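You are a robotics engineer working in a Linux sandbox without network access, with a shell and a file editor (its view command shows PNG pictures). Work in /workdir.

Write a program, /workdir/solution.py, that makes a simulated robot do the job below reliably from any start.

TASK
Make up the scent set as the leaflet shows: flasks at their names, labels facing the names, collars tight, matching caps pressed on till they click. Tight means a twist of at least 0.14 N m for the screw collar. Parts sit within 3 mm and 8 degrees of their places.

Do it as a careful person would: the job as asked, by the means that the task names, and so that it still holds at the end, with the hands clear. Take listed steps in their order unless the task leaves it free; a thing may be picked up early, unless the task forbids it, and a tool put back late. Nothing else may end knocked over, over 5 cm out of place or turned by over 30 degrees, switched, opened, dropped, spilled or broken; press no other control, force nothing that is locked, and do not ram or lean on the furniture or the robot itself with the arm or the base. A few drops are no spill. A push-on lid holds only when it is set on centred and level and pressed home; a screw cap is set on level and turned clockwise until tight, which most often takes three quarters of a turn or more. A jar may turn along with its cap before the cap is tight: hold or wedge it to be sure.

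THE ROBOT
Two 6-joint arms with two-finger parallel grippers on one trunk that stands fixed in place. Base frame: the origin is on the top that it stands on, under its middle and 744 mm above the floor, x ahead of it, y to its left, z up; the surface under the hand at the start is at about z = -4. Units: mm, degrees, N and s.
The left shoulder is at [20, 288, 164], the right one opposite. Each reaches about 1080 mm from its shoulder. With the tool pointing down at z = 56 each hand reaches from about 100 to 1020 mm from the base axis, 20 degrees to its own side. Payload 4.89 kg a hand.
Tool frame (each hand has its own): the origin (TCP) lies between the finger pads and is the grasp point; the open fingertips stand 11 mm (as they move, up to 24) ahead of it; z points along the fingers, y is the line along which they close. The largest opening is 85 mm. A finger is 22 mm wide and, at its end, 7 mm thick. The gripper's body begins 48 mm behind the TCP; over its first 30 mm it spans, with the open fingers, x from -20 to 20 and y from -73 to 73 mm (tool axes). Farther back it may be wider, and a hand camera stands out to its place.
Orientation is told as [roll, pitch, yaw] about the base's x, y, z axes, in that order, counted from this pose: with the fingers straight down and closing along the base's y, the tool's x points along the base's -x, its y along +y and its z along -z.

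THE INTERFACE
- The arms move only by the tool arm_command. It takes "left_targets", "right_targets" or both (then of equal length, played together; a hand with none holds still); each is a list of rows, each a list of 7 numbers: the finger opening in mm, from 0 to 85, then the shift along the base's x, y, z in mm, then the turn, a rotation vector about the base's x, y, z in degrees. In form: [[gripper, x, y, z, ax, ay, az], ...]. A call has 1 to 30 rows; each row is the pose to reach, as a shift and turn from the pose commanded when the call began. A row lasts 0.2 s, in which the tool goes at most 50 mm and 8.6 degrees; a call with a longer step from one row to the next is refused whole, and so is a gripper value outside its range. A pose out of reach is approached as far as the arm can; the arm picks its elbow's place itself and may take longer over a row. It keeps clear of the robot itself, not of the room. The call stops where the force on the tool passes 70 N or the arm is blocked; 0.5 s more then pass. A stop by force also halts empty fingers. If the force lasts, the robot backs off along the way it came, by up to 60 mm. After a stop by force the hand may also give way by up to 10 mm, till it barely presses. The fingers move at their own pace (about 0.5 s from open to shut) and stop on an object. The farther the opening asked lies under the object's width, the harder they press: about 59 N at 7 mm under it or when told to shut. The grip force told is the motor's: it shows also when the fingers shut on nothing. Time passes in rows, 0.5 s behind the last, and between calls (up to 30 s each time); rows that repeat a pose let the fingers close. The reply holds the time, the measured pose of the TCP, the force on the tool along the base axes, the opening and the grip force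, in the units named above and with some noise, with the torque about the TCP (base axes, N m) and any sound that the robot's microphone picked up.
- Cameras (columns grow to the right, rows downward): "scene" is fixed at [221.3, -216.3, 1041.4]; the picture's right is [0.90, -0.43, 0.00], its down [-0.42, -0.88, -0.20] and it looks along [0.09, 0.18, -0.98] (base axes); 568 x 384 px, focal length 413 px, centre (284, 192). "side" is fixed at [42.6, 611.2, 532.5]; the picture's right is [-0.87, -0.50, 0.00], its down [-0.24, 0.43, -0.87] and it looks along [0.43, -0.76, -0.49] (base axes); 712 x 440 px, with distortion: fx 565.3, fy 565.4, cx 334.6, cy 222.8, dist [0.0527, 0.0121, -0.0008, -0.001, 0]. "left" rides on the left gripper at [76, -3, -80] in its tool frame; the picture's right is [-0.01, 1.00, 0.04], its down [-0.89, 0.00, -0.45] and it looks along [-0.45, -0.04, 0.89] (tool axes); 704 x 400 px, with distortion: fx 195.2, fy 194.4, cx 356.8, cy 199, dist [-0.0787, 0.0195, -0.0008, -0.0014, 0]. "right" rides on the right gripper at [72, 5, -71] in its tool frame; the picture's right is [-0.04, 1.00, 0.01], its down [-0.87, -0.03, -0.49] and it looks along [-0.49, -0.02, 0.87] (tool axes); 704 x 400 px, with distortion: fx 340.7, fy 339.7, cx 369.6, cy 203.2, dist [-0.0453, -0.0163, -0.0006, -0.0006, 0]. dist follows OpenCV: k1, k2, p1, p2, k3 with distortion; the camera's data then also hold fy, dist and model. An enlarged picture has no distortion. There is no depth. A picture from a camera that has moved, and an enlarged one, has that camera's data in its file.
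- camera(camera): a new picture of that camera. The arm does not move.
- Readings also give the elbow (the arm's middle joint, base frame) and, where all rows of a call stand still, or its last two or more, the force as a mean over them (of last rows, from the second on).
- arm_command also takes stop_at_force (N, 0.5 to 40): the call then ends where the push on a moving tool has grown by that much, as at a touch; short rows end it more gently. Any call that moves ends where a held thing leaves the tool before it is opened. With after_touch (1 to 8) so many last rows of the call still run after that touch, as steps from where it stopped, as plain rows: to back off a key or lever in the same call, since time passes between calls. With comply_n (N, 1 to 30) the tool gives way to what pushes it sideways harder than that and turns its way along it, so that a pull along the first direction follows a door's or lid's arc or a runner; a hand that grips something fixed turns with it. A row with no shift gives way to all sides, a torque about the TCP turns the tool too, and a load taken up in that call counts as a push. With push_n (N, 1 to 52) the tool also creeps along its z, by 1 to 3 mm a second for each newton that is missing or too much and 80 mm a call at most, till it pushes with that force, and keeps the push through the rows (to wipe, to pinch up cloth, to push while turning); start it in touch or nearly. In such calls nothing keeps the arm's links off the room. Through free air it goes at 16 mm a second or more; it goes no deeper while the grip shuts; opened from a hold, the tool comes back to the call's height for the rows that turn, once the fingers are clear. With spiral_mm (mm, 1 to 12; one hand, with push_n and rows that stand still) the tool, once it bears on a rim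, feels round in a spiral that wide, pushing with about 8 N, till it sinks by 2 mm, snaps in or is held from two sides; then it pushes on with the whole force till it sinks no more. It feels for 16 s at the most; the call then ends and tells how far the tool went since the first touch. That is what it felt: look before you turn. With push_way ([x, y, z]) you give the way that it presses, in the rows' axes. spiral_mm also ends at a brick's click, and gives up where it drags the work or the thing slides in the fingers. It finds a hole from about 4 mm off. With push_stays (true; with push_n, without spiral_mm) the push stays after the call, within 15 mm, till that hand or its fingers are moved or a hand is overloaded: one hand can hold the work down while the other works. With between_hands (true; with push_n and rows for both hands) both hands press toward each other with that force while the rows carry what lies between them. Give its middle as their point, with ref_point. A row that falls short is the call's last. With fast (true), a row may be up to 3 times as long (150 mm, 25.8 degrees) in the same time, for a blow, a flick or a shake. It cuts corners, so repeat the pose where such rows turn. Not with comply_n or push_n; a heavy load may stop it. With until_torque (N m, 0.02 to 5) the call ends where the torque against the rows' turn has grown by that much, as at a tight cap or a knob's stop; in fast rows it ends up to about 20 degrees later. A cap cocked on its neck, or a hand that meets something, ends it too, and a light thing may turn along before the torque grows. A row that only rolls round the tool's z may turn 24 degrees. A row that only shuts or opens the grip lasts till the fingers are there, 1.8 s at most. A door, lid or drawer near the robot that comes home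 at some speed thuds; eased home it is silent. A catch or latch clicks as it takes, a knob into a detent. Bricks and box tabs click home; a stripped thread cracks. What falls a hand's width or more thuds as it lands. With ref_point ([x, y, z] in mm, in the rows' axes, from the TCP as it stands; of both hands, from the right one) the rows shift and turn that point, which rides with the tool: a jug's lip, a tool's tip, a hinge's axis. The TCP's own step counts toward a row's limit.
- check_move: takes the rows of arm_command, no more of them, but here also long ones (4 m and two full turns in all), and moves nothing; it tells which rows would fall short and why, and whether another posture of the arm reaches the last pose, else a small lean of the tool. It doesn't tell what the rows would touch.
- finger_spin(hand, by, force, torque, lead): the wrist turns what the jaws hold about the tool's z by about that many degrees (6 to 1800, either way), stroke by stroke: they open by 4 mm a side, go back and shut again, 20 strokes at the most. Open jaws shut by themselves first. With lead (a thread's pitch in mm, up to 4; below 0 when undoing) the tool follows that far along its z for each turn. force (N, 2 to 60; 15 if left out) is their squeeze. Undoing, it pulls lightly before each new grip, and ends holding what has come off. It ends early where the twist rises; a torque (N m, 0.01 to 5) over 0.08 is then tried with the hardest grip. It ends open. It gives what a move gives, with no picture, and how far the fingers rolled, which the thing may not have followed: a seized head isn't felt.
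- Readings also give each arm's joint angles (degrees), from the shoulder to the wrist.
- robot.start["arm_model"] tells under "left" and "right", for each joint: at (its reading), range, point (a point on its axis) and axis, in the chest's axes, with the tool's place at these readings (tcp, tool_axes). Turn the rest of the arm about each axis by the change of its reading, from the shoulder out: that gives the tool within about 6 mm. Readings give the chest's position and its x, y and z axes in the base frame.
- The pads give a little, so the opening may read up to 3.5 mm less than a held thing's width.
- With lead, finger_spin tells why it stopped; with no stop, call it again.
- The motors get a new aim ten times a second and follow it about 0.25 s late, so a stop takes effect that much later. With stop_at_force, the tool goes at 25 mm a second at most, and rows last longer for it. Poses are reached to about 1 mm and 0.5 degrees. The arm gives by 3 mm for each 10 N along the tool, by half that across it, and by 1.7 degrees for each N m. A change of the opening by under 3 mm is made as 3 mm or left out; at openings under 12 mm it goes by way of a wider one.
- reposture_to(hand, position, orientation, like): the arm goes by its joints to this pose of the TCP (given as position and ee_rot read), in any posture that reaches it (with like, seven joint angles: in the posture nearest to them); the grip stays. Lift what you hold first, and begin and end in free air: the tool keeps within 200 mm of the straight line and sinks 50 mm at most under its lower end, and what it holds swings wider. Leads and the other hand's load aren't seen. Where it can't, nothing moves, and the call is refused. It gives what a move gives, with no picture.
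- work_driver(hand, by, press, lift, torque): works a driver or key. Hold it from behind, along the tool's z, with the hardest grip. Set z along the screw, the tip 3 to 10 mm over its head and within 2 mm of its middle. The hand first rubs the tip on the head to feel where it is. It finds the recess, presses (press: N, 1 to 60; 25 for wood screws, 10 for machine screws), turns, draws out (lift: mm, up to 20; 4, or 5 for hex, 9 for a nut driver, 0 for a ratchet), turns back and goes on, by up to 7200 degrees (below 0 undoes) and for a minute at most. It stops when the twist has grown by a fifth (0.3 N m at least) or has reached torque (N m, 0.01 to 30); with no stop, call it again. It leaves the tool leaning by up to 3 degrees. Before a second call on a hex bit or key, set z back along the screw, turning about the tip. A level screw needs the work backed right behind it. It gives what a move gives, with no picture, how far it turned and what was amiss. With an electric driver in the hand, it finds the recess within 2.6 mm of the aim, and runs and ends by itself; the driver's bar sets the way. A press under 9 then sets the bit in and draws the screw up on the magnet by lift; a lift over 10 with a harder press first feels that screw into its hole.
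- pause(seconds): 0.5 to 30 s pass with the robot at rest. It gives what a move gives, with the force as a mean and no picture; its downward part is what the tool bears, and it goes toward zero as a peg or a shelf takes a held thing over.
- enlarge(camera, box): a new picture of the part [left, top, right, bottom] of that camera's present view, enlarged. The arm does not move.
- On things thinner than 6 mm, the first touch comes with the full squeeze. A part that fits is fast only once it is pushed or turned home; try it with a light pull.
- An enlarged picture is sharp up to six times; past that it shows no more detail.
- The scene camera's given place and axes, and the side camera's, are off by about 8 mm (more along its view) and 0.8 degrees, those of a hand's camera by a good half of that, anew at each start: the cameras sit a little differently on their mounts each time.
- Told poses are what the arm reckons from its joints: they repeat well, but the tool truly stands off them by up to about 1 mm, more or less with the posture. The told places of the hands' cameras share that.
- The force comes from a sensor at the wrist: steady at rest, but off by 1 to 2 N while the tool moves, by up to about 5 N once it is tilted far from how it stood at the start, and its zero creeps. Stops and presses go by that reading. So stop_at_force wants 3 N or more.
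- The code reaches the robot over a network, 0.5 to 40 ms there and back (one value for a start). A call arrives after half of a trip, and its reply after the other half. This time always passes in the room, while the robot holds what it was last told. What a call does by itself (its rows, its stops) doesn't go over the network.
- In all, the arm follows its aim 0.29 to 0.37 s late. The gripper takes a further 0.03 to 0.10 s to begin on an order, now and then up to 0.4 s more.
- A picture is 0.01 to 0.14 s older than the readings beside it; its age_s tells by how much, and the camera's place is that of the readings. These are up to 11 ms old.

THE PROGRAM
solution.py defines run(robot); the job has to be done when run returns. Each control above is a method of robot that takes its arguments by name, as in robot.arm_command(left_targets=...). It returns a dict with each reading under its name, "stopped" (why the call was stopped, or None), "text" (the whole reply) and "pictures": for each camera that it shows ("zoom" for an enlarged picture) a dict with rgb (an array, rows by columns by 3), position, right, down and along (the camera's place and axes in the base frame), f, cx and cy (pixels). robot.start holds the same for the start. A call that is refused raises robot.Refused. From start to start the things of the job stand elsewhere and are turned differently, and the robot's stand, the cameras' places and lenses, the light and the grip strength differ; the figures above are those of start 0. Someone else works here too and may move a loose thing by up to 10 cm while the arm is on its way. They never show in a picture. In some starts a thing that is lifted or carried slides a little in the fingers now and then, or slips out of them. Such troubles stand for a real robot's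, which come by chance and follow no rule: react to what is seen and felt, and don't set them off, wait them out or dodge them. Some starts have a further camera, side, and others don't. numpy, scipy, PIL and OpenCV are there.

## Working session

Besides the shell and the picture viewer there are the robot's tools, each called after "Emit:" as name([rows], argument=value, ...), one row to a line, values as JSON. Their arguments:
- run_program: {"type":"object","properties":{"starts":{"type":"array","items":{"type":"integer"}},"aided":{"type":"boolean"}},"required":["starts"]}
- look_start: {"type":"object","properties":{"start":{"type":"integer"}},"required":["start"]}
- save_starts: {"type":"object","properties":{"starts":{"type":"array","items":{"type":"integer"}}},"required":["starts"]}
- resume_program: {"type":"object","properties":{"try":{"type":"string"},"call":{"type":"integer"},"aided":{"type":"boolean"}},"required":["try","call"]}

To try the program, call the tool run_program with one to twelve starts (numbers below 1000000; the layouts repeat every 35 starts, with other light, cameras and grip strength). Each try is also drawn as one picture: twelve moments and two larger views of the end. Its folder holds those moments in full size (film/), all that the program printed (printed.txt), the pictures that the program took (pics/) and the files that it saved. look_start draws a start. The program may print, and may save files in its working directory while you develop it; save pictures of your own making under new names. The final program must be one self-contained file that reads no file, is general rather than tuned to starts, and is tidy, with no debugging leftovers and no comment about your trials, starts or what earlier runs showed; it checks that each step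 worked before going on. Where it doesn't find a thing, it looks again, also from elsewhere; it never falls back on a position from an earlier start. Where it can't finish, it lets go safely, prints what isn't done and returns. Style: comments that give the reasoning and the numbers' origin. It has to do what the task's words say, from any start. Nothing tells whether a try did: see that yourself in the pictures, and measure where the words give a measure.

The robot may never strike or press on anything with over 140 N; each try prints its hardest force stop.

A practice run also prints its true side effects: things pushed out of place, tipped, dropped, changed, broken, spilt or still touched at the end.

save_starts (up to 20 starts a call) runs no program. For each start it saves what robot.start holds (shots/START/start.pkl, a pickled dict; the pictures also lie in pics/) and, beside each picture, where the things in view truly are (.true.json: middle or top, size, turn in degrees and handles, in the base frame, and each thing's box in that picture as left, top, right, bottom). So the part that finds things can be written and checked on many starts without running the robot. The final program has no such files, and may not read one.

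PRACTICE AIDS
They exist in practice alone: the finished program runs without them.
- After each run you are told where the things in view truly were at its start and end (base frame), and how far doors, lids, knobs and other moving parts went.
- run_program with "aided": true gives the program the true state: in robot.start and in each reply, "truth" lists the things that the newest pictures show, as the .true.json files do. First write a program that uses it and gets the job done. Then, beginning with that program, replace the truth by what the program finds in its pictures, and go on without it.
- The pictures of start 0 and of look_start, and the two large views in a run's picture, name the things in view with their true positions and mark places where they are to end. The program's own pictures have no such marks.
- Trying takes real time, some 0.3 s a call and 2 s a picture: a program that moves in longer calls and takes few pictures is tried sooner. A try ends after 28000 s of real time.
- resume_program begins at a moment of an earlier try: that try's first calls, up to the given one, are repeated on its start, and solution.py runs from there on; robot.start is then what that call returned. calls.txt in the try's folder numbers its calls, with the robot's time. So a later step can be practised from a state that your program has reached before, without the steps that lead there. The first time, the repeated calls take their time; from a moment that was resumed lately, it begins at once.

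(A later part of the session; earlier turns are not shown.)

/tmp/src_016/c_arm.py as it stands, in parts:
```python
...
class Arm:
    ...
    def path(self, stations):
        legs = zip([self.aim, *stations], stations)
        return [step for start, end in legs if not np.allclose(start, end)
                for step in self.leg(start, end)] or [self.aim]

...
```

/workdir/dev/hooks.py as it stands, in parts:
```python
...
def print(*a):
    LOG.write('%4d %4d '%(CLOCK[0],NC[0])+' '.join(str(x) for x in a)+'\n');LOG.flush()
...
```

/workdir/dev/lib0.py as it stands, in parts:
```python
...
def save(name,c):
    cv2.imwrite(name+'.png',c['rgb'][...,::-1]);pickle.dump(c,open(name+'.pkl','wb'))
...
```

Emit:
run_program(starts=[195,196,197,198,199,200,201,202,203,204,205,207])

```text
start 195: the program ran to its end; ended at 1352 s after 878 calls; force stops 0; side effects: none; picture: runs/043_start195/film.png
truly, at the start (base frame, mm): rose flask middle [325.0, 291.0, 39.0], turned 177.0 degrees; spray pump middle [404.0, 275.0, 49.0], turned -3.0 degrees; violet flask middle [239.0, 162.0, 39.0], turned -106.0 degrees; spray pump middle [407.0, 227.0, 49.0], turned -66.0 degrees; lime flask middle [318.0, 168.0, 39.0], turned -51.0 degrees; spray pump middle [411.0, 179.0, 49.0], turned 177.0 degrees; amber flask middle [226.0, 288.0, 39.0], turned -133.0 degrees; spray pump middle [414.0, 131.0, 49.0], turned 46.0 degrees; screw collar middle [262.0, -212.0, 16.0], turned -86.0 degrees; pink flask cap middle [326.0, -334.0, 20.0], turned -124.0 degrees; screw collar middle [266.0, -274.0, 16.0], turned -86.0 degrees; purple flask cap middle [382.0, -242.0, 20.0], turned 44.0 degrees; screw collar middle [407.0, -306.0, 16.0], turned -53.0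 degrees; green flask cap middle [393.0, -364.0, 20.0], turned -165.0 degrees; screw collar middle [396.0, -93.0, 16.0], turned 166.0 degrees; orange flask cap middle [426.0, -194.0, 20.0], turned 143.0 degrees
truly, at the end (base frame, mm): rose flask middle [269.0, 70.0, 48.0], turned -87.0 degrees; spray pump middle [279.0, -60.0, 67.0], turned -94.0 degrees; violet flask middle [274.0, 5.0, 48.0], turned -87.0 degrees; spray pump middle [274.0, 5.0, 67.0], turned -53.0 degrees; lime flask middle [279.0, -60.0, 48.0], turned -86.0 degrees; spray pump middle [284.0, -126.0, 67.0], turned -167.0 degrees; amber flask middle [284.0, -125.0, 48.0], turned -86.0 degrees; spray pump middle [269.0, 70.0, 67.0], turned -29.0 degrees; screw collar middle [284.0, -125.0, 82.0], turned -43.0 degrees; pink flask cap middle [269.0, 70.0, 102.0], turned -91.0 degrees; screw collar middle [274.0, 5.0, 82.0], turned 76.0 degrees; purple flask cap middle [274.0, 5.0, 102.0], turned 89.0 degrees; screw collar middle [269.0, 70.0, 82.0], turned -174.0 degrees; green flask cap middle [279.0, -60.0, 102.0], turned 4.0 degrees; screw collar middle [279.0, -60.0, 82.0], turned -76.0 degrees; orange flask cap middle [284.0, -125.0, 102.0], turned 152.0 degrees
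amber cap: the cap has not clicked

start 196: the program ran to its end; ended at 1251 s after 884 calls; force stops 0; side effects: none; picture: runs/043_start196/film.png
truly, at the start (base frame, mm): rose flask middle [309.0, 243.0, 32.0], turned 149.0 degrees; spray pump middle [427.0, 150.0, 52.0], turned -161.0 degrees; violet flask middle [165.0, 108.0, 32.0], turned -79.0 degrees; spray pump middle [432.0, 104.0, 52.0], turned -83.0 degrees; lime flask middle [348.0, 42.0, 42.0], turned -48.0 degrees; spray pump middle [438.0, 57.0, 52.0], turned -83.0 degrees; amber flask middle [215.0, 178.0, 42.0], turned -169.0 degrees; spray pump middle [443.0, 11.0, 52.0], turned -83.0 degrees; screw collar middle [310.0, -329.0, 20.0], turned -83.0 degrees; pink flask cap middle [471.0, -250.0, 23.0], turned -11.0 degrees; screw collar middle [318.0, -390.0, 20.0], turned -83.0 degrees; purple flask cap middle [467.0, -432.0, 23.0], turned -8.0 degrees; screw collar middle [394.0, -249.0, 20.0], turned 117.0 degrees; green flask cap middle [485.0, -184.0, 23.0], turned 149.0 degrees; screw collar middle [382.0, -382.0, 20.0], turned -83.0 degrees; orange flask cap middle [455.0, -385.0, 23.0], turned -2.0 degrees
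truly, at the end (base frame, mm): rose flask middle [305.0, -56.0, 51.0], turned -84.0 degrees; spray pump middle [320.0, -181.0, 69.0], turned 170.0 degrees; violet flask middle [313.0, -118.0, 51.0], turned -83.0 degrees; spray pump middle [305.0, -56.0, 69.0], turned -98.0 degrees; lime flask middle [321.0, -181.0, 51.0], turned -84.0 degrees; spray pump middle [328.0, -244.0, 69.0], turned -68.0 degrees; amber flask middle [328.0, -244.0, 51.0], turned -84.0 degrees; spray pump middle [313.0, -119.0, 69.0], turned -174.0 degrees; screw collar middle [321.0, -181.0, 85.0], turned 126.0 degrees; pink flask cap middle [305.0, -56.0, 104.0], turned 19.0 degrees; screw collar middle [313.0, -118.0, 85.0], turned -47.0 degrees; purple flask cap middle [313.0, -118.0, 104.0], turned 111.0 degrees; screw collar middle [328.0, -244.0, 85.0], turned 73.0 degrees; green flask cap middle [321.0, -181.0, 104.0], turned 149.0 degrees; screw collar middle [305.0, -56.0, 85.0], turned -99.0 degrees; orange flask cap middle [328.0, -244.0, 104.0], turned 13.0 degrees
violet collar: the fingers, 0 mm apart, don't hold the collar

start 197: the program ran to its end; ended at 1708 s after 1281 calls; force stops 0; side effects: none; picture: runs/043_start197/film.png
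truly, at the start (base frame, mm): rose flask middle [299.0, 332.0, 35.0], turned -121.0 degrees; spray pump middle [415.0, 287.0, 45.0], turned -85.0 degrees; violet flask middle [220.0, 275.0, 35.0], turned 142.0 degrees; spray pump middle [419.0, 240.0, 45.0], turned -105.0 degrees; lime flask middle [331.0, 180.0, 35.0], turned -50.0 degrees; spray pump middle [423.0, 192.0, 45.0], turned -147.0 degrees; amber flask middle [173.0, 320.0, 24.0], turned 110.0 degrees; spray pump middle [427.0, 145.0, 45.0], turned -17.0 degrees; screw collar middle [278.0, -196.0, 12.0], turned -85.0 degrees; pink flask cap middle [431.0, -318.0, 16.0], turned -88.0 degrees; screw collar middle [225.0, -282.0, 1.0], turned -20.0 degrees; purple flask cap middle [373.0, -77.0, 16.0], turned -153.0 degrees; screw collar middle [345.0, -190.0, 12.0], turned -85.0 degrees; green flask cap middle [400.0, -391.0, 4.0], turned 3.0 degrees; screw collar middle [450.0, -165.0, 12.0], turned 141.0 degrees; orange flask cap middle [274.0, -305.0, 16.0], turned 176.0 degrees
truly, at the end (base frame, mm): rose flask middle [284.0, 83.0, 44.0], turned -86.0 degrees; spray pump middle [289.0, 19.0, 62.0], turned -97.0 degrees; violet flask middle [289.0, 19.0, 44.0], turned -86.0 degrees; spray pump middle [294.0, -46.0, 62.0], turned -89.0 degrees; lime flask middle [294.0, -45.0, 44.0], turned -86.0 degrees; spray pump middle [298.0, -110.0, 62.0], turned -163.0 degrees; amber flask middle [299.0, -110.0, 44.0], turned -86.0 degrees; spray pump middle [285.0, 83.0, 62.0], turned 29.0 degrees; screw collar middle [289.0, 19.0, 78.0], turned 147.0 degrees; pink flask cap middle [284.0, 83.0, 98.0], turned -73.0 degrees; screw collar middle [284.0, 83.0, 78.0], turned 161.0 degrees; purple flask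 cap middle [289.0, 19.0, 98.0], turned -153.0 degrees; screw collar middle [299.0, -110.0, 78.0], turned 26.0 degrees; green flask cap middle [294.0, -45.0, 98.0], turned -106.0 degrees; screw collar middle [294.0, -45.0, 78.0], turned -41.0 degrees; orange flask cap middle [299.0, -110.0, 98.0], turned -114.0 degrees
amber flask: the left arm stopped in row 5 (left hand): the held thing left the tool; the commanded pose is now the measured one
violet flask: the left arm stopped in row 4 (left hand): the held thing left the tool; the commanded pose is now the measured one

start 198: the program ran to its end; ended at 1305 s after 1041 calls; force stops 0; side effects: none; picture: runs/043_start198/film.png
truly, at the start (base frame, mm): rose flask middle [308.0, 219.0, 40.0], turned 55.0 degrees; spray pump middle [411.0, 175.0, 51.0], turned 9.0 degrees; violet flask middle [238.0, 67.0, 40.0], turned -108.0 degrees; spray pump middle [412.0, 126.0, 51.0], turned 71.0 degrees; lime flask middle [319.0, 69.0, 40.0], turned -53.0 degrees; spray pump middle [414.0, 77.0, 51.0], turned 9.0 degrees; amber flask middle [197.0, 212.0, 40.0], turned -144.0 degrees; spray pump middle [415.0, 28.0, 51.0], turned 59.0 degrees; screw collar middle [246.0, -315.0, 16.0], turned -88.0 degrees; pink flask cap middle [302.0, -392.0, 20.0], turned -132.0 degrees; screw collar middle [431.0, -227.0, 16.0], turned 152.0 degrees; purple flask cap middle [238.0, -408.0, 20.0], turned -162.0 degrees; screw collar middle [314.0, -313.0, 16.0], turned -88.0 degrees; green flask cap middle [372.0, -469.0, 20.0], turned 143.0 degrees; screw collar middle [412.0, -393.0, 16.0], turned 137.0 degrees; orange flask cap middle [471.0, -343.0, 20.0], turned -151.0 degrees
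truly, at the end (base frame, mm): rose flask middle [265.0, -28.0, 50.0], turned -89.0 degrees; spray pump middle [272.0, -228.0, 68.0], turned -98.0 degrees; violet flask middle [267.0, -94.0, 50.0], turned -88.0 degrees; spray pump middle [265.0, -28.0, 68.0], turned 84.0 degrees; lime flask middle [269.0, -161.0, 50.0], turned -88.0 degrees; spray pump middle [270.0, -161.0, 68.0], turned -19.0 degrees; amber flask middle [272.0, -228.0, 50.0], turned -89.0 degrees; spray pump middle [267.0, -95.0, 68.0], turned 90.0 degrees; screw collar middle [272.0, -228.0, 84.0], turned 180.0 degrees; pink flask cap middle [265.0, -28.0, 105.0], turned -71.0 degrees; screw collar middle [269.0, -161.0, 84.0], turned -15.0 degrees; purple flask cap middle [267.0, -94.0, 105.0], turned 58.0 degrees; screw collar middle [267.0, -94.0, 84.0], turned -169.0 degrees; green flask cap middle [269.0, -161.0, 105.0], turned -81.0 degrees; screw collar middle [265.0, -28.0, 84.0], turned -29.0 degrees; orange flask cap middle [272.0, -228.0, 105.0], turned 164.0 degrees
lime collar: the fingers, 0 mm apart, don't hold the collar

start 199: the program ran to its end; ended at 1193 s after 837 calls; force stops 0; side effects: none; picture: runs/043_start199/film.png
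truly, at the start (base frame, mm): rose flask middle [393.0, 207.0, 41.0], turned 23.0 degrees; spray pump middle [470.0, 182.0, 52.0], turned -94.0 degrees; violet flask middle [295.0, 95.0, 41.0], turned -114.0 degrees; spray pump middle [467.0, 135.0, 52.0], turned -94.0 degrees; lime flask middle [373.0, 90.0, 41.0], turned -59.0 degrees; spray pump middle [464.0, 88.0, 52.0], turned -132.0 degrees; amber flask middle [258.0, 196.0, 41.0], turned -119.0 degrees; spray pump middle [461.0, 41.0, 52.0], turned 125.0 degrees; screw collar middle [266.0, -270.0, 19.0], turned -94.0 degrees; pink flask cap middle [333.0, -369.0, 23.0], turned 79.0 degrees; screw collar middle [488.0, -191.0, 19.0], turned -138.0 degrees; purple flask cap middle [321.0, -407.0, 23.0], turned -100.0 degrees; screw collar middle [370.0, -231.0, 19.0], turned 120.0 degrees; green flask cap middle [408.0, -480.0, 12.0], turned -49.0 degrees; screw collar middle [405.0, -305.0, 19.0], turned 143.0 degrees; orange flask cap middle [442.0, -286.0, 23.0], turned 43.0 degrees
truly, at the end (base frame, mm): rose flask middle [312.0, 2.0, 51.0], turned -94.0 degrees; spray pump middle [303.0, -126.0, 68.0], turned -108.0 degrees; violet flask middle [308.0, -62.0, 51.0], turned -95.0 degrees; spray pump middle [308.0, -62.0, 68.0], turned -61.0 degrees; lime flask middle [303.0, -125.0, 51.0], turned -94.0 degrees; spray pump middle [299.0, -189.0, 68.0], turned -73.0 degrees; amber flask middle [299.0, -189.0, 51.0], turned -94.0 degrees; spray pump middle [313.0, 2.0, 68.0], turned 171.0 degrees; screw collar middle [308.0, -62.0, 84.0], turned 150.0 degrees; pink flask cap middle [312.0, 2.0, 103.0], turned -162.0 degrees; screw collar middle [299.0, -189.0, 84.0], turned 166.0 degrees; purple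 flask cap middle [308.0, -62.0, 103.0], turned -40.0 degrees; screw collar middle [312.0, 2.0, 84.0], turned 40.0 degrees; green flask cap middle [303.0, -125.0, 103.0], turned 40.0 degrees; screw collar middle [303.0, -125.0, 84.0], turned 63.0 degrees; orange flask cap middle [299.0, -189.0, 103.0], turned 72.0 degrees

start 200: the program ran to its end; ended at 1486 s after 1178 calls; force stops 0; side effects: none; picture: runs/043_start200/film.png
truly, at the start (base frame, mm): rose flask middle [368.0, 374.0, 23.0], turned -114.0 degrees; spray pump middle [448.0, 268.0, 44.0], turned -75.0 degrees; violet flask middle [271.0, 189.0, 34.0], turned -116.0 degrees; spray pump middle [443.0, 222.0, 44.0], turned -96.0 degrees; lime flask middle [348.0, 180.0, 34.0], turned -61.0 degrees; spray pump middle [438.0, 175.0, 44.0], turned -96.0 degrees; amber flask middle [244.0, 300.0, 34.0], turned 176.0 degrees; spray pump middle [433.0, 129.0, 44.0], turned -96.0 degrees; screw collar middle [227.0, -172.0, 11.0], turned -96.0 degrees; pink flask cap middle [433.0, -239.0, 15.0], turned -30.0 degrees; screw collar middle [220.0, -232.0, 11.0], turned -96.0 degrees; purple flask cap middle [429.0, -171.0, 15.0], turned 168.0 degrees; screw collar middle [332.0, -149.0, 11.0], turned -21.0 degrees; green flask cap middle [361.0, -397.0, 5.0], turned -50.0 degrees; screw collar middle [284.0, -314.0, 11.0], turned 152.0 degrees; orange flask cap middle [357.0, -250.0, 15.0], turned 123.0 degrees
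truly, at the end (base frame, mm): rose flask middle [283.0, 96.0, 43.0], turned -97.0 degrees; spray pump middle [276.0, 33.0, 60.0], turned -76.0 degrees; violet flask middle [276.0, 33.0, 43.0], turned -97.0 degrees; spray pump middle [269.0, -30.0, 60.0], turned -126.0 degrees; lime flask middle [270.0, -30.0, 43.0], turned -96.0 degrees; spray pump middle [263.0, -93.0, 60.0], turned 158.0 degrees; amber flask middle [263.0, -93.0, 43.0], turned -97.0 degrees; spray pump middle [283.0, 96.0, 60.0], turned -52.0 degrees; screw collar middle [270.0, -30.0, 76.0], turned 121.0 degrees; pink flask cap middle [283.0, 96.0, 95.0], turned 16.0 degrees; screw collar middle [276.0, 33.0, 76.0], turned -144.0 degrees; purple flask cap middle [276.0, 33.0, 95.0], turned -137.0 degrees; screw collar middle [263.0, -93.0, 76.0], turned -56.0 degrees; green flask cap middle [270.0, -30.0, 95.0], turned -101.0 degrees; screw collar middle [283.0, 96.0, 76.0], turned -108.0 degrees; orange flask cap middle [263.0, -93.0, 95.0], turned 153.0 degrees
rose flask: the left arm stopped in row 8 (left hand): the held thing left the tool; the commanded pose is now the measured one
rose collar: the fingers, 0 mm apart, don't hold the collar

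start 201: the program ran to its end; ended at 1409 s after 1032 calls; force stops 0; side effects: none; picture: runs/043_start201/film.png
truly, at the start (base frame, mm): rose flask middle [334.0, 216.0, 39.0], turned -109.0 degrees; spray pump middle [451.0, 164.0, 50.0], turned -94.0 degrees; violet flask middle [275.0, 77.0, 39.0], turned -114.0 degrees; spray pump middle [448.0, 117.0, 50.0], turned -94.0 degrees; lime flask middle [353.0, 72.0, 39.0], turned -59.0 degrees; spray pump middle [445.0, 70.0, 50.0], turned -78.0 degrees; amber flask middle [203.0, 218.0, 29.0], turned -67.0 degrees; spray pump middle [441.0, 23.0, 50.0], turned 74.0 degrees; screw collar middle [244.0, -290.0, 16.0], turned -94.0 degrees; pink flask cap middle [339.0, -336.0, 20.0], turned 17.0 degrees; screw collar middle [176.0, -384.0, 6.0], turned 102.0 degrees; purple flask cap middle [404.0, -365.0, 20.0], turned -112.0 degrees; screw collar middle [404.0, -447.0, 16.0], turned 9.0 degrees; green flask cap middle [288.0, -431.0, 20.0], turned 10.0 degrees; screw collar middle [435.0, -287.0, 16.0], turned 111.0 degrees; orange flask cap middle [370.0, -250.0, 20.0], turned 127.0 degrees
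truly, at the end (base frame, mm): rose flask middle [292.0, -16.0, 49.0], turned -94.0 degrees; spray pump middle [282.0, -145.0, 67.0], turned -110.0 degrees; violet flask middle [287.0, -80.0, 49.0], turned -94.0 degrees; spray pump middle [286.0, -80.0, 67.0], turned -49.0 degrees; lime flask middle [282.0, -144.0, 49.0], turned -94.0 degrees; spray pump middle [277.0, -209.0, 67.0], turned -16.0 degrees; amber flask middle [278.0, -209.0, 49.0], turned -94.0 degrees; spray pump middle [292.0, -16.0, 67.0], turned 136.0 degrees; screw collar middle [287.0, -80.0, 82.0], turned -125.0 degrees; pink flask cap middle [292.0, -16.0, 102.0], turned 62.0 degrees; screw collar middle [278.0, -209.0, 82.0], turned -106.0 degrees; purple flask cap middle [287.0, -80.0, 102.0], turned -52.0 degrees; screw collar middle [292.0, -16.0, 82.0], turned -28.0 degrees; green flask cap middle [282.0, -144.0, 102.0], turned 74.0 degrees; screw collar middle [282.0, -144.0, 82.0], turned -31.0 degrees; orange flask cap middle [278.0, -209.0, 102.0], turned 127.0 degrees

start 202: the program ran to its end; ended at 1379 s after 975 calls; force stops 0; side effects: none; picture: runs/043_start202/film.png
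truly, at the start (base frame, mm): rose flask middle [307.0, 491.0, 25.0], turned -57.0 degrees; spray pump middle [396.0, 413.0, 45.0], turned -85.0 degrees; violet flask middle [239.0, 301.0, 35.0], turned -105.0 degrees; spray pump middle [400.0, 367.0, 45.0], turned 102.0 degrees; lime flask middle [315.0, 309.0, 35.0], turned -50.0 degrees; spray pump middle [404.0, 321.0, 45.0], turned -85.0 degrees; amber flask middle [187.0, 384.0, 35.0], turned -126.0 degrees; spray pump middle [408.0, 275.0, 45.0], turned -85.0 degrees; screw collar middle [267.0, -58.0, 13.0], turned -85.0 degrees; pink flask cap middle [394.0, 68.0, 17.0], turned -47.0 degrees; screw collar middle [215.0, -163.0, 3.0], turned -164.0 degrees; purple flask cap middle [473.0, -47.0, 17.0], turned -29.0 degrees; screw collar middle [332.0, -52.0, 13.0], turned -85.0 degrees; green flask cap middle [403.0, -208.0, 17.0], turned -177.0 degrees; screw collar middle [337.0, -112.0, 13.0], turned -85.0 degrees; orange flask cap middle [402.0, -105.0, 17.0], turned 15.0 degrees
truly, at the end (base frame, mm): rose flask middle [270.0, 214.0, 44.0], turned -85.0 degrees; spray pump middle [270.0, 214.0, 62.0], turned -175.0 degrees; violet flask middle [276.0, 152.0, 44.0], turned -85.0 degrees; spray pump middle [282.0, 89.0, 62.0], turned 133.0 degrees; lime flask middle [282.0, 89.0, 44.0], turned -85.0 degrees; spray pump middle [287.0, 26.0, 62.0], turned -57.0 degrees; amber flask middle [287.0, 26.0, 44.0], turned -86.0 degrees; spray pump middle [276.0, 151.0, 62.0], turned -161.0 degrees; screw collar middle [282.0, 89.0, 77.0], turned 65.0 degrees; pink flask cap middle [270.0, 214.0, 96.0], turned -47.0 degrees; screw collar middle [270.0, 214.0, 77.0], turned 29.0 degrees; purple flask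 cap middle [276.0, 152.0, 96.0], turned -14.0 degrees; screw collar middle [287.0, 26.0, 77.0], turned 110.0 degrees; green flask cap middle [282.0, 89.0, 96.0], turned 18.0 degrees; screw collar middle [276.0, 152.0, 77.0], turned 80.0 degrees; orange flask cap middle [287.0, 26.0, 96.0], turned 45.0 degrees

start 203: the program ran to its end; ended at 1399 s after 987 calls; force stops 0; side effects: none; picture: runs/043_start203/film.png
truly, at the start (base frame, mm): rose flask middle [357.0, 313.0, 44.0], turned 165.0 degrees; spray pump middle [476.0, 318.0, 54.0], turned -96.0 degrees; violet flask middle [290.0, 236.0, 44.0], turned -116.0 degrees; spray pump middle [470.0, 269.0, 54.0], turned 39.0 degrees; lime flask middle [370.0, 227.0, 44.0], turned -61.0 degrees; spray pump middle [465.0, 221.0, 54.0], turned 97.0 degrees; amber flask middle [182.0, 326.0, 15.0], turned 76.0 degrees; spray pump middle [459.0, 172.0, 54.0], turned 129.0 degrees; screw collar middle [243.0, -141.0, 20.0], turned -96.0 degrees; pink flask cap middle [270.0, -225.0, 24.0], turned 90.0 degrees; screw collar middle [468.0, -55.0, 20.0], turned -174.0 degrees; purple flask cap middle [256.0, -269.0, 24.0], turned -81.0 degrees; screw collar middle [310.0, -149.0, 20.0], turned -96.0 degrees; green flask cap middle [350.0, -114.0, 24.0], turned -132.0 degrees; screw collar middle [382.0, -298.0, 20.0], turned -176.0 degrees; orange flask cap middle [400.0, -202.0, 24.0], turned 93.0 degrees
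truly, at the end (base frame, mm): rose flask middle [305.0, 139.0, 53.0], turned -98.0 degrees; spray pump middle [296.0, 74.0, 72.0], turned -157.0 degrees; violet flask middle [296.0, 74.0, 53.0], turned -98.0 degrees; spray pump middle [305.0, 139.0, 72.0], turned 82.0 degrees; lime flask middle [287.0, 7.0, 53.0], turned -97.0 degrees; spray pump middle [278.0, -58.0, 72.0], turned 80.0 degrees; amber flask middle [279.0, -58.0, 53.0], turned -98.0 degrees; spray pump middle [286.0, 7.0, 72.0], turned 128.0 degrees; screw collar middle [296.0, 74.0, 88.0], turned -90.0 degrees; pink flask cap middle [305.0, 139.0, 108.0], turned 75.0 degrees; screw collar middle [279.0, -58.0, 88.0], turned -78.0 degrees; purple flask cap middle [296.0, 74.0, 108.0], turned -21.0 degrees; screw collar middle [287.0, 7.0, 88.0], turned -60.0 degrees; green flask cap middle [287.0, 7.0, 108.0], turned -117.0 degrees; screw collar middle [305.0, 139.0, 88.0], turned -82.0 degrees; orange flask cap middle [279.0, -58.0, 108.0], turned 123.0 degrees
rose collar: the fingers, 0 mm apart, don't hold the collar

start 204: the program ran to its end; ended at 1534 s after 1189 calls; force stops 0; side effects: none; picture: runs/043_start204/film.png
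truly, at the start (base frame, mm): rose flask middle [348.0, 207.0, 38.0], turned 128.0 degrees; spray pump middle [468.0, 133.0, 48.0], turned -3.0 degrees; violet flask middle [283.0, 51.0, 38.0], turned -116.0 degrees; spray pump middle [463.0, 85.0, 48.0], turned -96.0 degrees; lime flask middle [363.0, 42.0, 38.0], turned -61.0 degrees; spray pump middle [457.0, 36.0, 48.0], turned -16.0 degrees; amber flask middle [226.0, 182.0, 27.0], turned -115.0 degrees; spray pump middle [452.0, -12.0, 48.0], turned -96.0 degrees; screw collar middle [236.0, -325.0, 14.0], turned -96.0 degrees; pink flask cap middle [298.0, -438.0, 18.0], turned -15.0 degrees; screw collar middle [200.0, -440.0, 14.0], turned -119.0 degrees; purple flask cap middle [385.0, -456.0, 18.0], turned -93.0 degrees; screw collar middle [303.0, -332.0, 14.0], turned -96.0 degrees; green flask cap middle [357.0, -193.0, 18.0], turned -147.0 degrees; screw collar middle [296.0, -395.0, 14.0], turned -96.0 degrees; orange flask cap middle [348.0, -335.0, 18.0], turned 33.0 degrees
truly, at the end (base frame, mm): rose flask middle [295.0, -46.0, 47.0], turned -96.0 degrees; spray pump middle [289.0, -112.0, 66.0], turned 25.0 degrees; violet flask middle [288.0, -112.0, 47.0], turned -97.0 degrees; spray pump middle [274.0, -243.0, 66.0], turned -85.0 degrees; lime flask middle [281.0, -177.0, 47.0], turned -97.0 degrees; spray pump middle [281.0, -177.0, 66.0], turned -2.0 degrees; amber flask middle [274.0, -243.0, 47.0], turned -97.0 degrees; spray pump middle [295.0, -45.0, 66.0], turned 159.0 degrees; screw collar middle [295.0, -46.0, 82.0], turned -87.0 degrees; pink flask cap middle [295.0, -46.0, 102.0], turned 118.0 degrees; screw collar middle [288.0, -112.0, 82.0], turned -84.0 degrees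; purple flask cap middle [288.0, -112.0, 102.0], turned -47.0 degrees; screw collar middle [274.0, -243.0, 82.0], turned 116.0 degrees; green flask cap middle [281.0, -177.0, 102.0], turned -119.0 degrees; screw collar middle [281.0, -177.0, 82.0], turned 115.0 degrees; orange flask cap middle [274.0, -243.0, 102.0], turned 46.0 degrees
rose cap: the right arm stopped in row 25 (right hand): the held thing left the tool; the commanded pose is now the measured one

start 205: the program ran to its end; ended at 1293 s after 871 calls; force stops 0; side effects: none; picture: runs/043_start205/film.png
truly, at the start (base frame, mm): rose flask middle [342.0, 264.0, 40.0], turned 94.0 degrees; spray pump middle [458.0, 252.0, 50.0], turned -94.0 degrees; violet flask middle [283.0, 164.0, 40.0], turned -114.0 degrees; spray pump middle [455.0, 205.0, 50.0], turned -170.0 degrees; lime flask middle [361.0, 159.0, 40.0], turned -59.0 degrees; spray pump middle [452.0, 158.0, 50.0], turned 143.0 degrees; amber flask middle [191.0, 313.0, 29.0], turned -29.0 degrees; spray pump middle [449.0, 111.0, 50.0], turned -45.0 degrees; screw collar middle [254.0, -203.0, 17.0], turned -94.0 degrees; pink flask cap middle [406.0, -179.0, 21.0], turned -11.0 degrees; screw collar middle [381.0, -349.0, 17.0], turned 74.0 degrees; purple flask cap middle [336.0, -314.0, 21.0], turned 73.0 degrees; screw collar middle [320.0, -207.0, 17.0], turned -94.0 degrees; green flask cap middle [383.0, -292.0, 21.0], turned -56.0 degrees; screw collar middle [290.0, -295.0, 17.0], turned -164.0 degrees; orange flask cap middle [408.0, -104.0, 21.0], turned -128.0 degrees
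truly, at the end (base frame, mm): rose flask middle [300.0, 70.0, 49.0], turned -94.0 degrees; spray pump middle [295.0, 7.0, 67.0], turned -106.0 degrees; violet flask middle [296.0, 7.0, 49.0], turned -94.0 degrees; spray pump middle [292.0, -58.0, 67.0], turned 175.0 degrees; lime flask middle [292.0, -58.0, 49.0], turned -94.0 degrees; spray pump middle [288.0, -121.0, 67.0], turned 124.0 degrees; amber flask middle [288.0, -121.0, 49.0], turned -94.0 degrees; spray pump middle [301.0, 70.0, 67.0], turned -46.0 degrees; screw collar middle [288.0, -121.0, 83.0], turned 129.0 degrees; pink flask cap middle [300.0, 70.0, 102.0], turned 19.0 degrees; screw collar middle [300.0, 70.0, 83.0], turned 114.0 degrees; purple flask cap middle [296.0, 7.0, 102.0], turned 117.0 degrees; screw collar middle [292.0, -58.0, 83.0], turned 142.0 degrees; green flask cap middle [292.0, -58.0, 102.0], turned -11.0 degrees; screw collar middle [296.0, 7.0, 83.0], turned 135.0 degrees; orange flask cap middle [288.0, -121.0, 102.0], turned -128.0 degrees

start 207: the program ran to its end; ended at 1263 s after 1007 calls; force stops 0; side effects: none; picture: runs/043_start207/film.png
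truly, at the start (base frame, mm): rose flask middle [368.0, 412.0, 34.0], turned -14.0 degrees; spray pump middle [460.0, 316.0, 55.0], turned -96.0 degrees; violet flask middle [273.0, 232.0, 45.0], turned -116.0 degrees; spray pump middle [454.0, 267.0, 55.0], turned -93.0 degrees; lime flask middle [354.0, 223.0, 45.0], turned -61.0 degrees; spray pump middle [449.0, 218.0, 55.0], turned -96.0 degrees; amber flask middle [259.0, 374.0, 45.0], turned -140.0 degrees; spray pump middle [444.0, 169.0, 55.0], turned -149.0 degrees; screw collar middle [227.0, -148.0, 21.0], turned -96.0 degrees; pink flask cap middle [325.0, -320.0, 25.0], turned -93.0 degrees; screw collar middle [352.0, -96.0, 21.0], turned 90.0 degrees; purple flask cap middle [323.0, -171.0, 25.0], turned -52.0 degrees; screw collar middle [377.0, -212.0, 21.0], turned -45.0 degrees; green flask cap middle [229.0, -260.0, 25.0], turned -128.0 degrees; screw collar middle [288.0, -219.0, 21.0], turned -96.0 degrees; orange flask cap middle [426.0, -145.0, 25.0], turned 26.0 degrees
truly, at the end (base frame, mm): rose flask middle [286.0, 134.0, 54.0], turned -97.0 degrees; spray pump middle [279.0, 68.0, 73.0], turned -172.0 degrees; violet flask middle [279.0, 68.0, 54.0], turned -96.0 degrees; spray pump middle [286.0, 134.0, 73.0], turned -49.0 degrees; lime flask middle [272.0, 2.0, 54.0], turned -96.0 degrees; spray pump middle [264.0, -65.0, 73.0], turned -111.0 degrees; amber flask middle [265.0, -65.0, 54.0], turned -96.0 degrees; spray pump middle [271.0, 2.0, 73.0], turned 135.0 degrees; screw collar middle [272.0, 2.0, 89.0], turned 142.0 degrees; pink flask cap middle [286.0, 134.0, 110.0], turned 42.0 degrees; screw collar middle [286.0, 134.0, 89.0], turned -111.0 degrees; purple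 flask cap middle [279.0, 68.0, 110.0], turned -37.0 degrees; screw collar middle [265.0, -65.0, 89.0], turned 116.0 degrees; green flask cap middle [272.0, 2.0, 110.0], turned -138.0 degrees; screw collar middle [279.0, 68.0, 89.0], turned -178.0 degrees; orange flask cap middle [265.0, -65.0, 110.0], turned 56.0 degrees
lime collar: the fingers, 0 mm apart, don't hold the collar
```

```bash
cd /workdir && grep -n "don't hold" -B25 -A12 solution.py | sed -n 1,120p; head -5 runs/043_start207/calls.txt
```

```text
1415-        return None
1416-
1417-    def choose(self, kind, pocket, crowding):
1418-        """The frame of a part for this pocket, and the plan for it. Any pump or collar will do."""
1419-        tint = {PUMP: "pale", COLLAR: "gold"}.get(kind, self.scents[pocket])
1420-        loose = sum((kind, other) not in self.fitted for other in range(len(POCKETS)))
1421-        parts = self.find(kind, tint, self.origins.get((kind, pocket)))
1422-        for frame, facing, room in itertools.islice(parts, 1 if tint in SCENTS else loose):
1423-            self.origins[kind, pocket] = frame
1424-            if plan := self.plan(kind, pocket, frame, facing, room, crowding):
1425-                return frame, *plan
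1426-        raise BeyondArm(f"the {self.arm.side} hand finds no {kind.name} that it can get at")
1427-
1428-    def picture_of(self, *things):
1429-        points = np.vstack([apply(frame, shape.points) for shape, frame in things])
1430-        return self.arm.picture(np.vstack([points + 8, points - 8]))
1431-
1432-    def holds(self, kind):
1433-        """The pads give by up to 3.5 mm, and a pump's body is 3 mm thinner than its head.
1434-        A part may be held askew, a flask by its corners."""
1435-        width = kind.width * self.scale
1436-        return width - 6 < self.arm.width < width * (1.45 if kind is FLASK else 1.3)
1437-
1438-    def check_hold(self, kind):
1439-        if not self.holds(kind):
1440:            raise Failed(f"the fingers, {self.arm.width:.0f} mm apart, don't hold the {kind.name}")
1441-
1442-    def pick(self, kind, frame, grasp):
1443-        arm, shape = self.arm, showing(kind, frame)
1444-        fingertips = apply(grasp, np.vstack(finger_pieces(kind.width)))[:, 2].min()
1445-        top = max(apply(frame, shape.points)[:, 2].max(), self.floor[2, 3] + 35)
1446-        arm.grip(opening_for(arm, kind, grasp, frame))
1447-        arm.go(grasp, self.cruising, short=max(top + 45 - fingertips, LIFT))
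1448-        # Someone may have moved it since it was seen.
1449-        view = self.picture_of((shape, frame)).behind(self.contents())
1450-        if length((locate(view, kind.name, shape, frame) - frame)[:3, 3]) > 2.5:
1451-            raise Failed(f"the {kind.name} has shifted")
1452-        # A fingertip may land on a rim beside the part. That will do once it is past the middle.
1 0.1 s check_move
2 3.3 s arm_command
3 4.5 s arm_command
4 4.5 s check_move
5 7.8 s arm_command
```

```bash
cd /workdir && python3 - <<'E'
from PIL import Image, ImageDraw
import glob,re,os
ims=[]
for s in (186,191):
    fs=sorted(glob.glob(f'runs/042_start{s}/pics/*.png'),key=lambda f:int(os.path.basename(f).split('_')[0]))
    print(s,[os.path.basename(f) for f in fs[-12:]])
    ims.append(fs[-6:])
W,H=320,240
out=Image.new('RGB',(W*6,H*2))
for r,row in enumerate(ims):
    for c,f in enumerate(row):
        im=Image.open(f).convert('RGB'); im.thumbnail((W,H)); out.paste(im,(c*W,r*H)); ImageDraw.Draw(out).text((c*W+3,r*H+3),f[9:],fill=(255,255,0))
out.save('/tmp/last.png')
E
```

```text
186 ['1160_zoom.png', '1163_zoom.png', '1166_zoom.png', '1179_zoom.png', '1183_zoom.png', '1184_zoom.png', '1188_zoom.png', '1189_zoom.png', '1197_zoom.png', '1200_zoom.png', '1203_zoom.png', '1216_zoom.png']
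191 ['931_zoom.png', '934_zoom.png', '937_zoom.png', '950_zoom.png', '954_zoom.png', '955_zoom.png', '959_zoom.png', '960_zoom.png', '968_zoom.png', '971_zoom.png', '974_zoom.png', '988_zoom.png']
```

View /tmp/last.png

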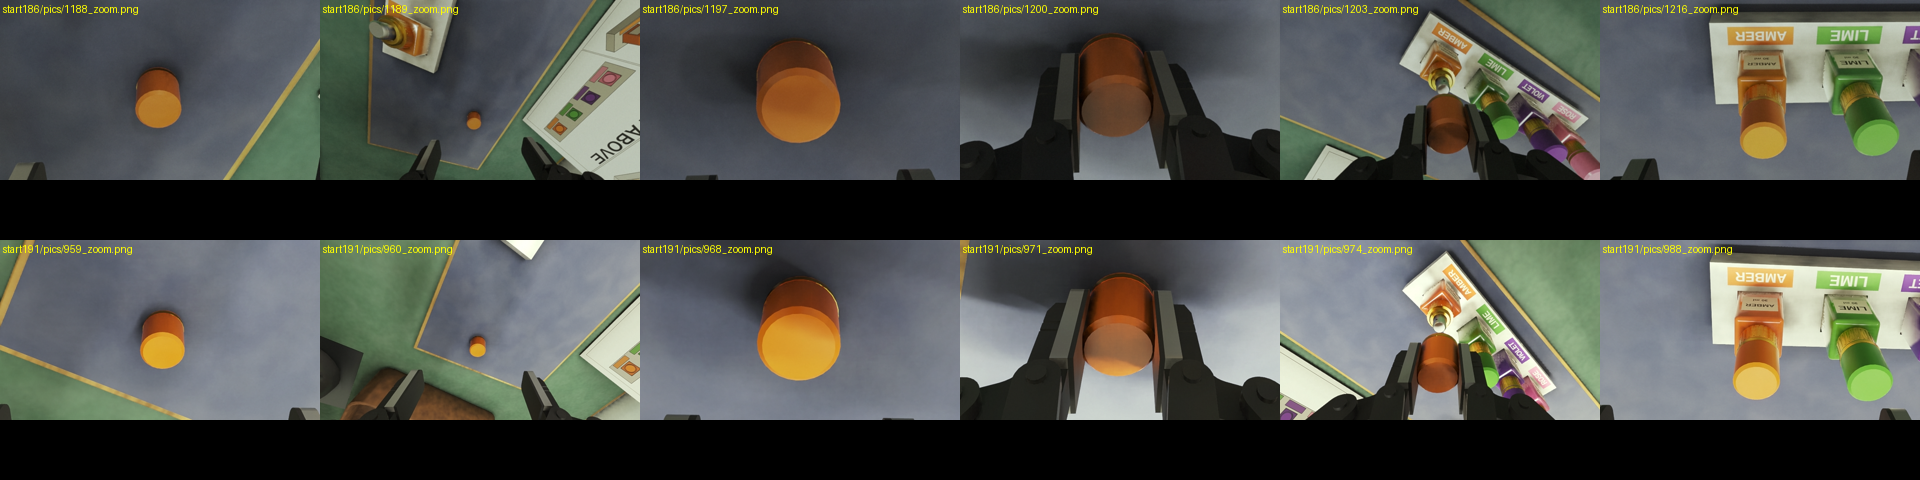

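```bash
cd /workdir && sed -n 1452,1500p solution.py; python3 - <<'E'
from PIL import Image, ImageDraw
import glob,re,os
W,H=240,136
rows=[]
for s in (186,191):
    fs=sorted(glob.glob(f'runs/042_start{s}/pics/*.png'),key=lambda f:int(os.path.basename(f).split('_')[0]))
    rows+=fs[-40:-8]
out=Image.new('RGB',(W*8,H*8))
for i,f in enumerate(rows):
    r,c=divmod(i,8)
    im=Image.open(f).convert('RGB'); im.thumbnail((W,H)); out.paste(im,(c*W,r*H)); ImageDraw.Draw(out).text((c*W+3,r*H+3),f[14:],fill=(255,255,0))
out.save('/tmp/last.png')
fs=sorted(glob.glob(f'runs/043_start207/pics/*.png'),key=lambda f:int(os.path.basename(f).split('_')[0]))
print(len(fs))
rows=fs[-96:-32]
out=Image.new('RGB',(W*8,H*8))
for i,f in enumerate(rows):
    r,c=divmod(i,8)
    im=Image.open(f).convert('RGB'); im.thumbnail((W,H)); out.paste(im,(c*W,r*H)); ImageDraw.Draw(out).text((c*W+3,r*H+3),f[14:],fill=(255,255,0))
out.save('/tmp/c207.png')
E
```

```text
        # A fingertip may land on a rim beside the part. That will do once it is past the middle.
        if arm.feel(arm.above(grasp), grasp, pace=4) > kind.width / 3:
            self.blocked.append(grasp)
            raise Failed(f"the hand met something on its way down to the {kind.name}")
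        arm.grip(0)
        self.check_hold(kind)
        # Its height is still known, so this one view places it in the hand.
        view = self.picture_of((shape, frame)).behind(self.contents())
        support, seen = fit([view], shape, frame, [2, 2, 0, 0, 0, 0, 0])
        self.held = inverse(arm.tool) @ (seen if support > 0.5 else frame)
        if angle_between(frame[:3, 2], UP) > 30:
            self.lift_free(kind)

    def lift_free(self, kind):
        """A fallen part may have an end under the rack's rail, by which 17 N lift the whole
        board. Where the part is held down, draw it toward the tray and try again."""
        arm = self.arm
        lows = [shifted(arm.aim, UP * 4 - self.tray[:3, 0] * drawn) for drawn in range(0, 60, 12)]
        for last, low in zip([lows[0], *lows], lows):
            arm.move(last, low)
            if arm.feel(arm.above(low), pace=4) > -2:
                return
        arm.move(lows[-1])
        self.release()
        raise Failed(f"the {kind.name} is caught under something")

    def release(self):
        """Open just enough, and go up from the part."""
        self.held = None
        if self.arm.opening == 0:
            self.arm.grip(self.arm.width + 11)
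        self.arm.move(*self.arm.climb(self.arm.aim, self.cruising + 15))

    def set_down(self, kind, pocket, tool):
        self.arm.go(tool, self.carrying(kind, self.held), short=LIFT + 20)
        self.check_hold(kind)
        if self.arm.feel(self.arm.above(tool), shifted(tool, UP * 10), pace=5) < 2:
            self.arm.feel(shifted(tool, -UP * 14), pace=1.5)  # the table is 11 mm under the mat
        self.origins[kind, pocket] = self.arm.tool @ self.held
        self.release()

    def see_in_hand(self, view, kind):
        """Between flat pads a part can turn about the closing line, and slide. One view hardly
        tells which way it has slid, so that is taken to be mainly downward."""
        tool = self.arm.tool
        pads = pose(apply(tool, [0, 0, 15]), turn(UP * heading_of(tool[:3, 1])))
        support, frame = fit_nearby([view], kind.shape, tool @ self.held,
                                    [0.3, 0.15, 4, 4, 0.3, 0, 0], each_way(0, 0, 6, 12), about=pads)
        if support < 0.4:
210
```

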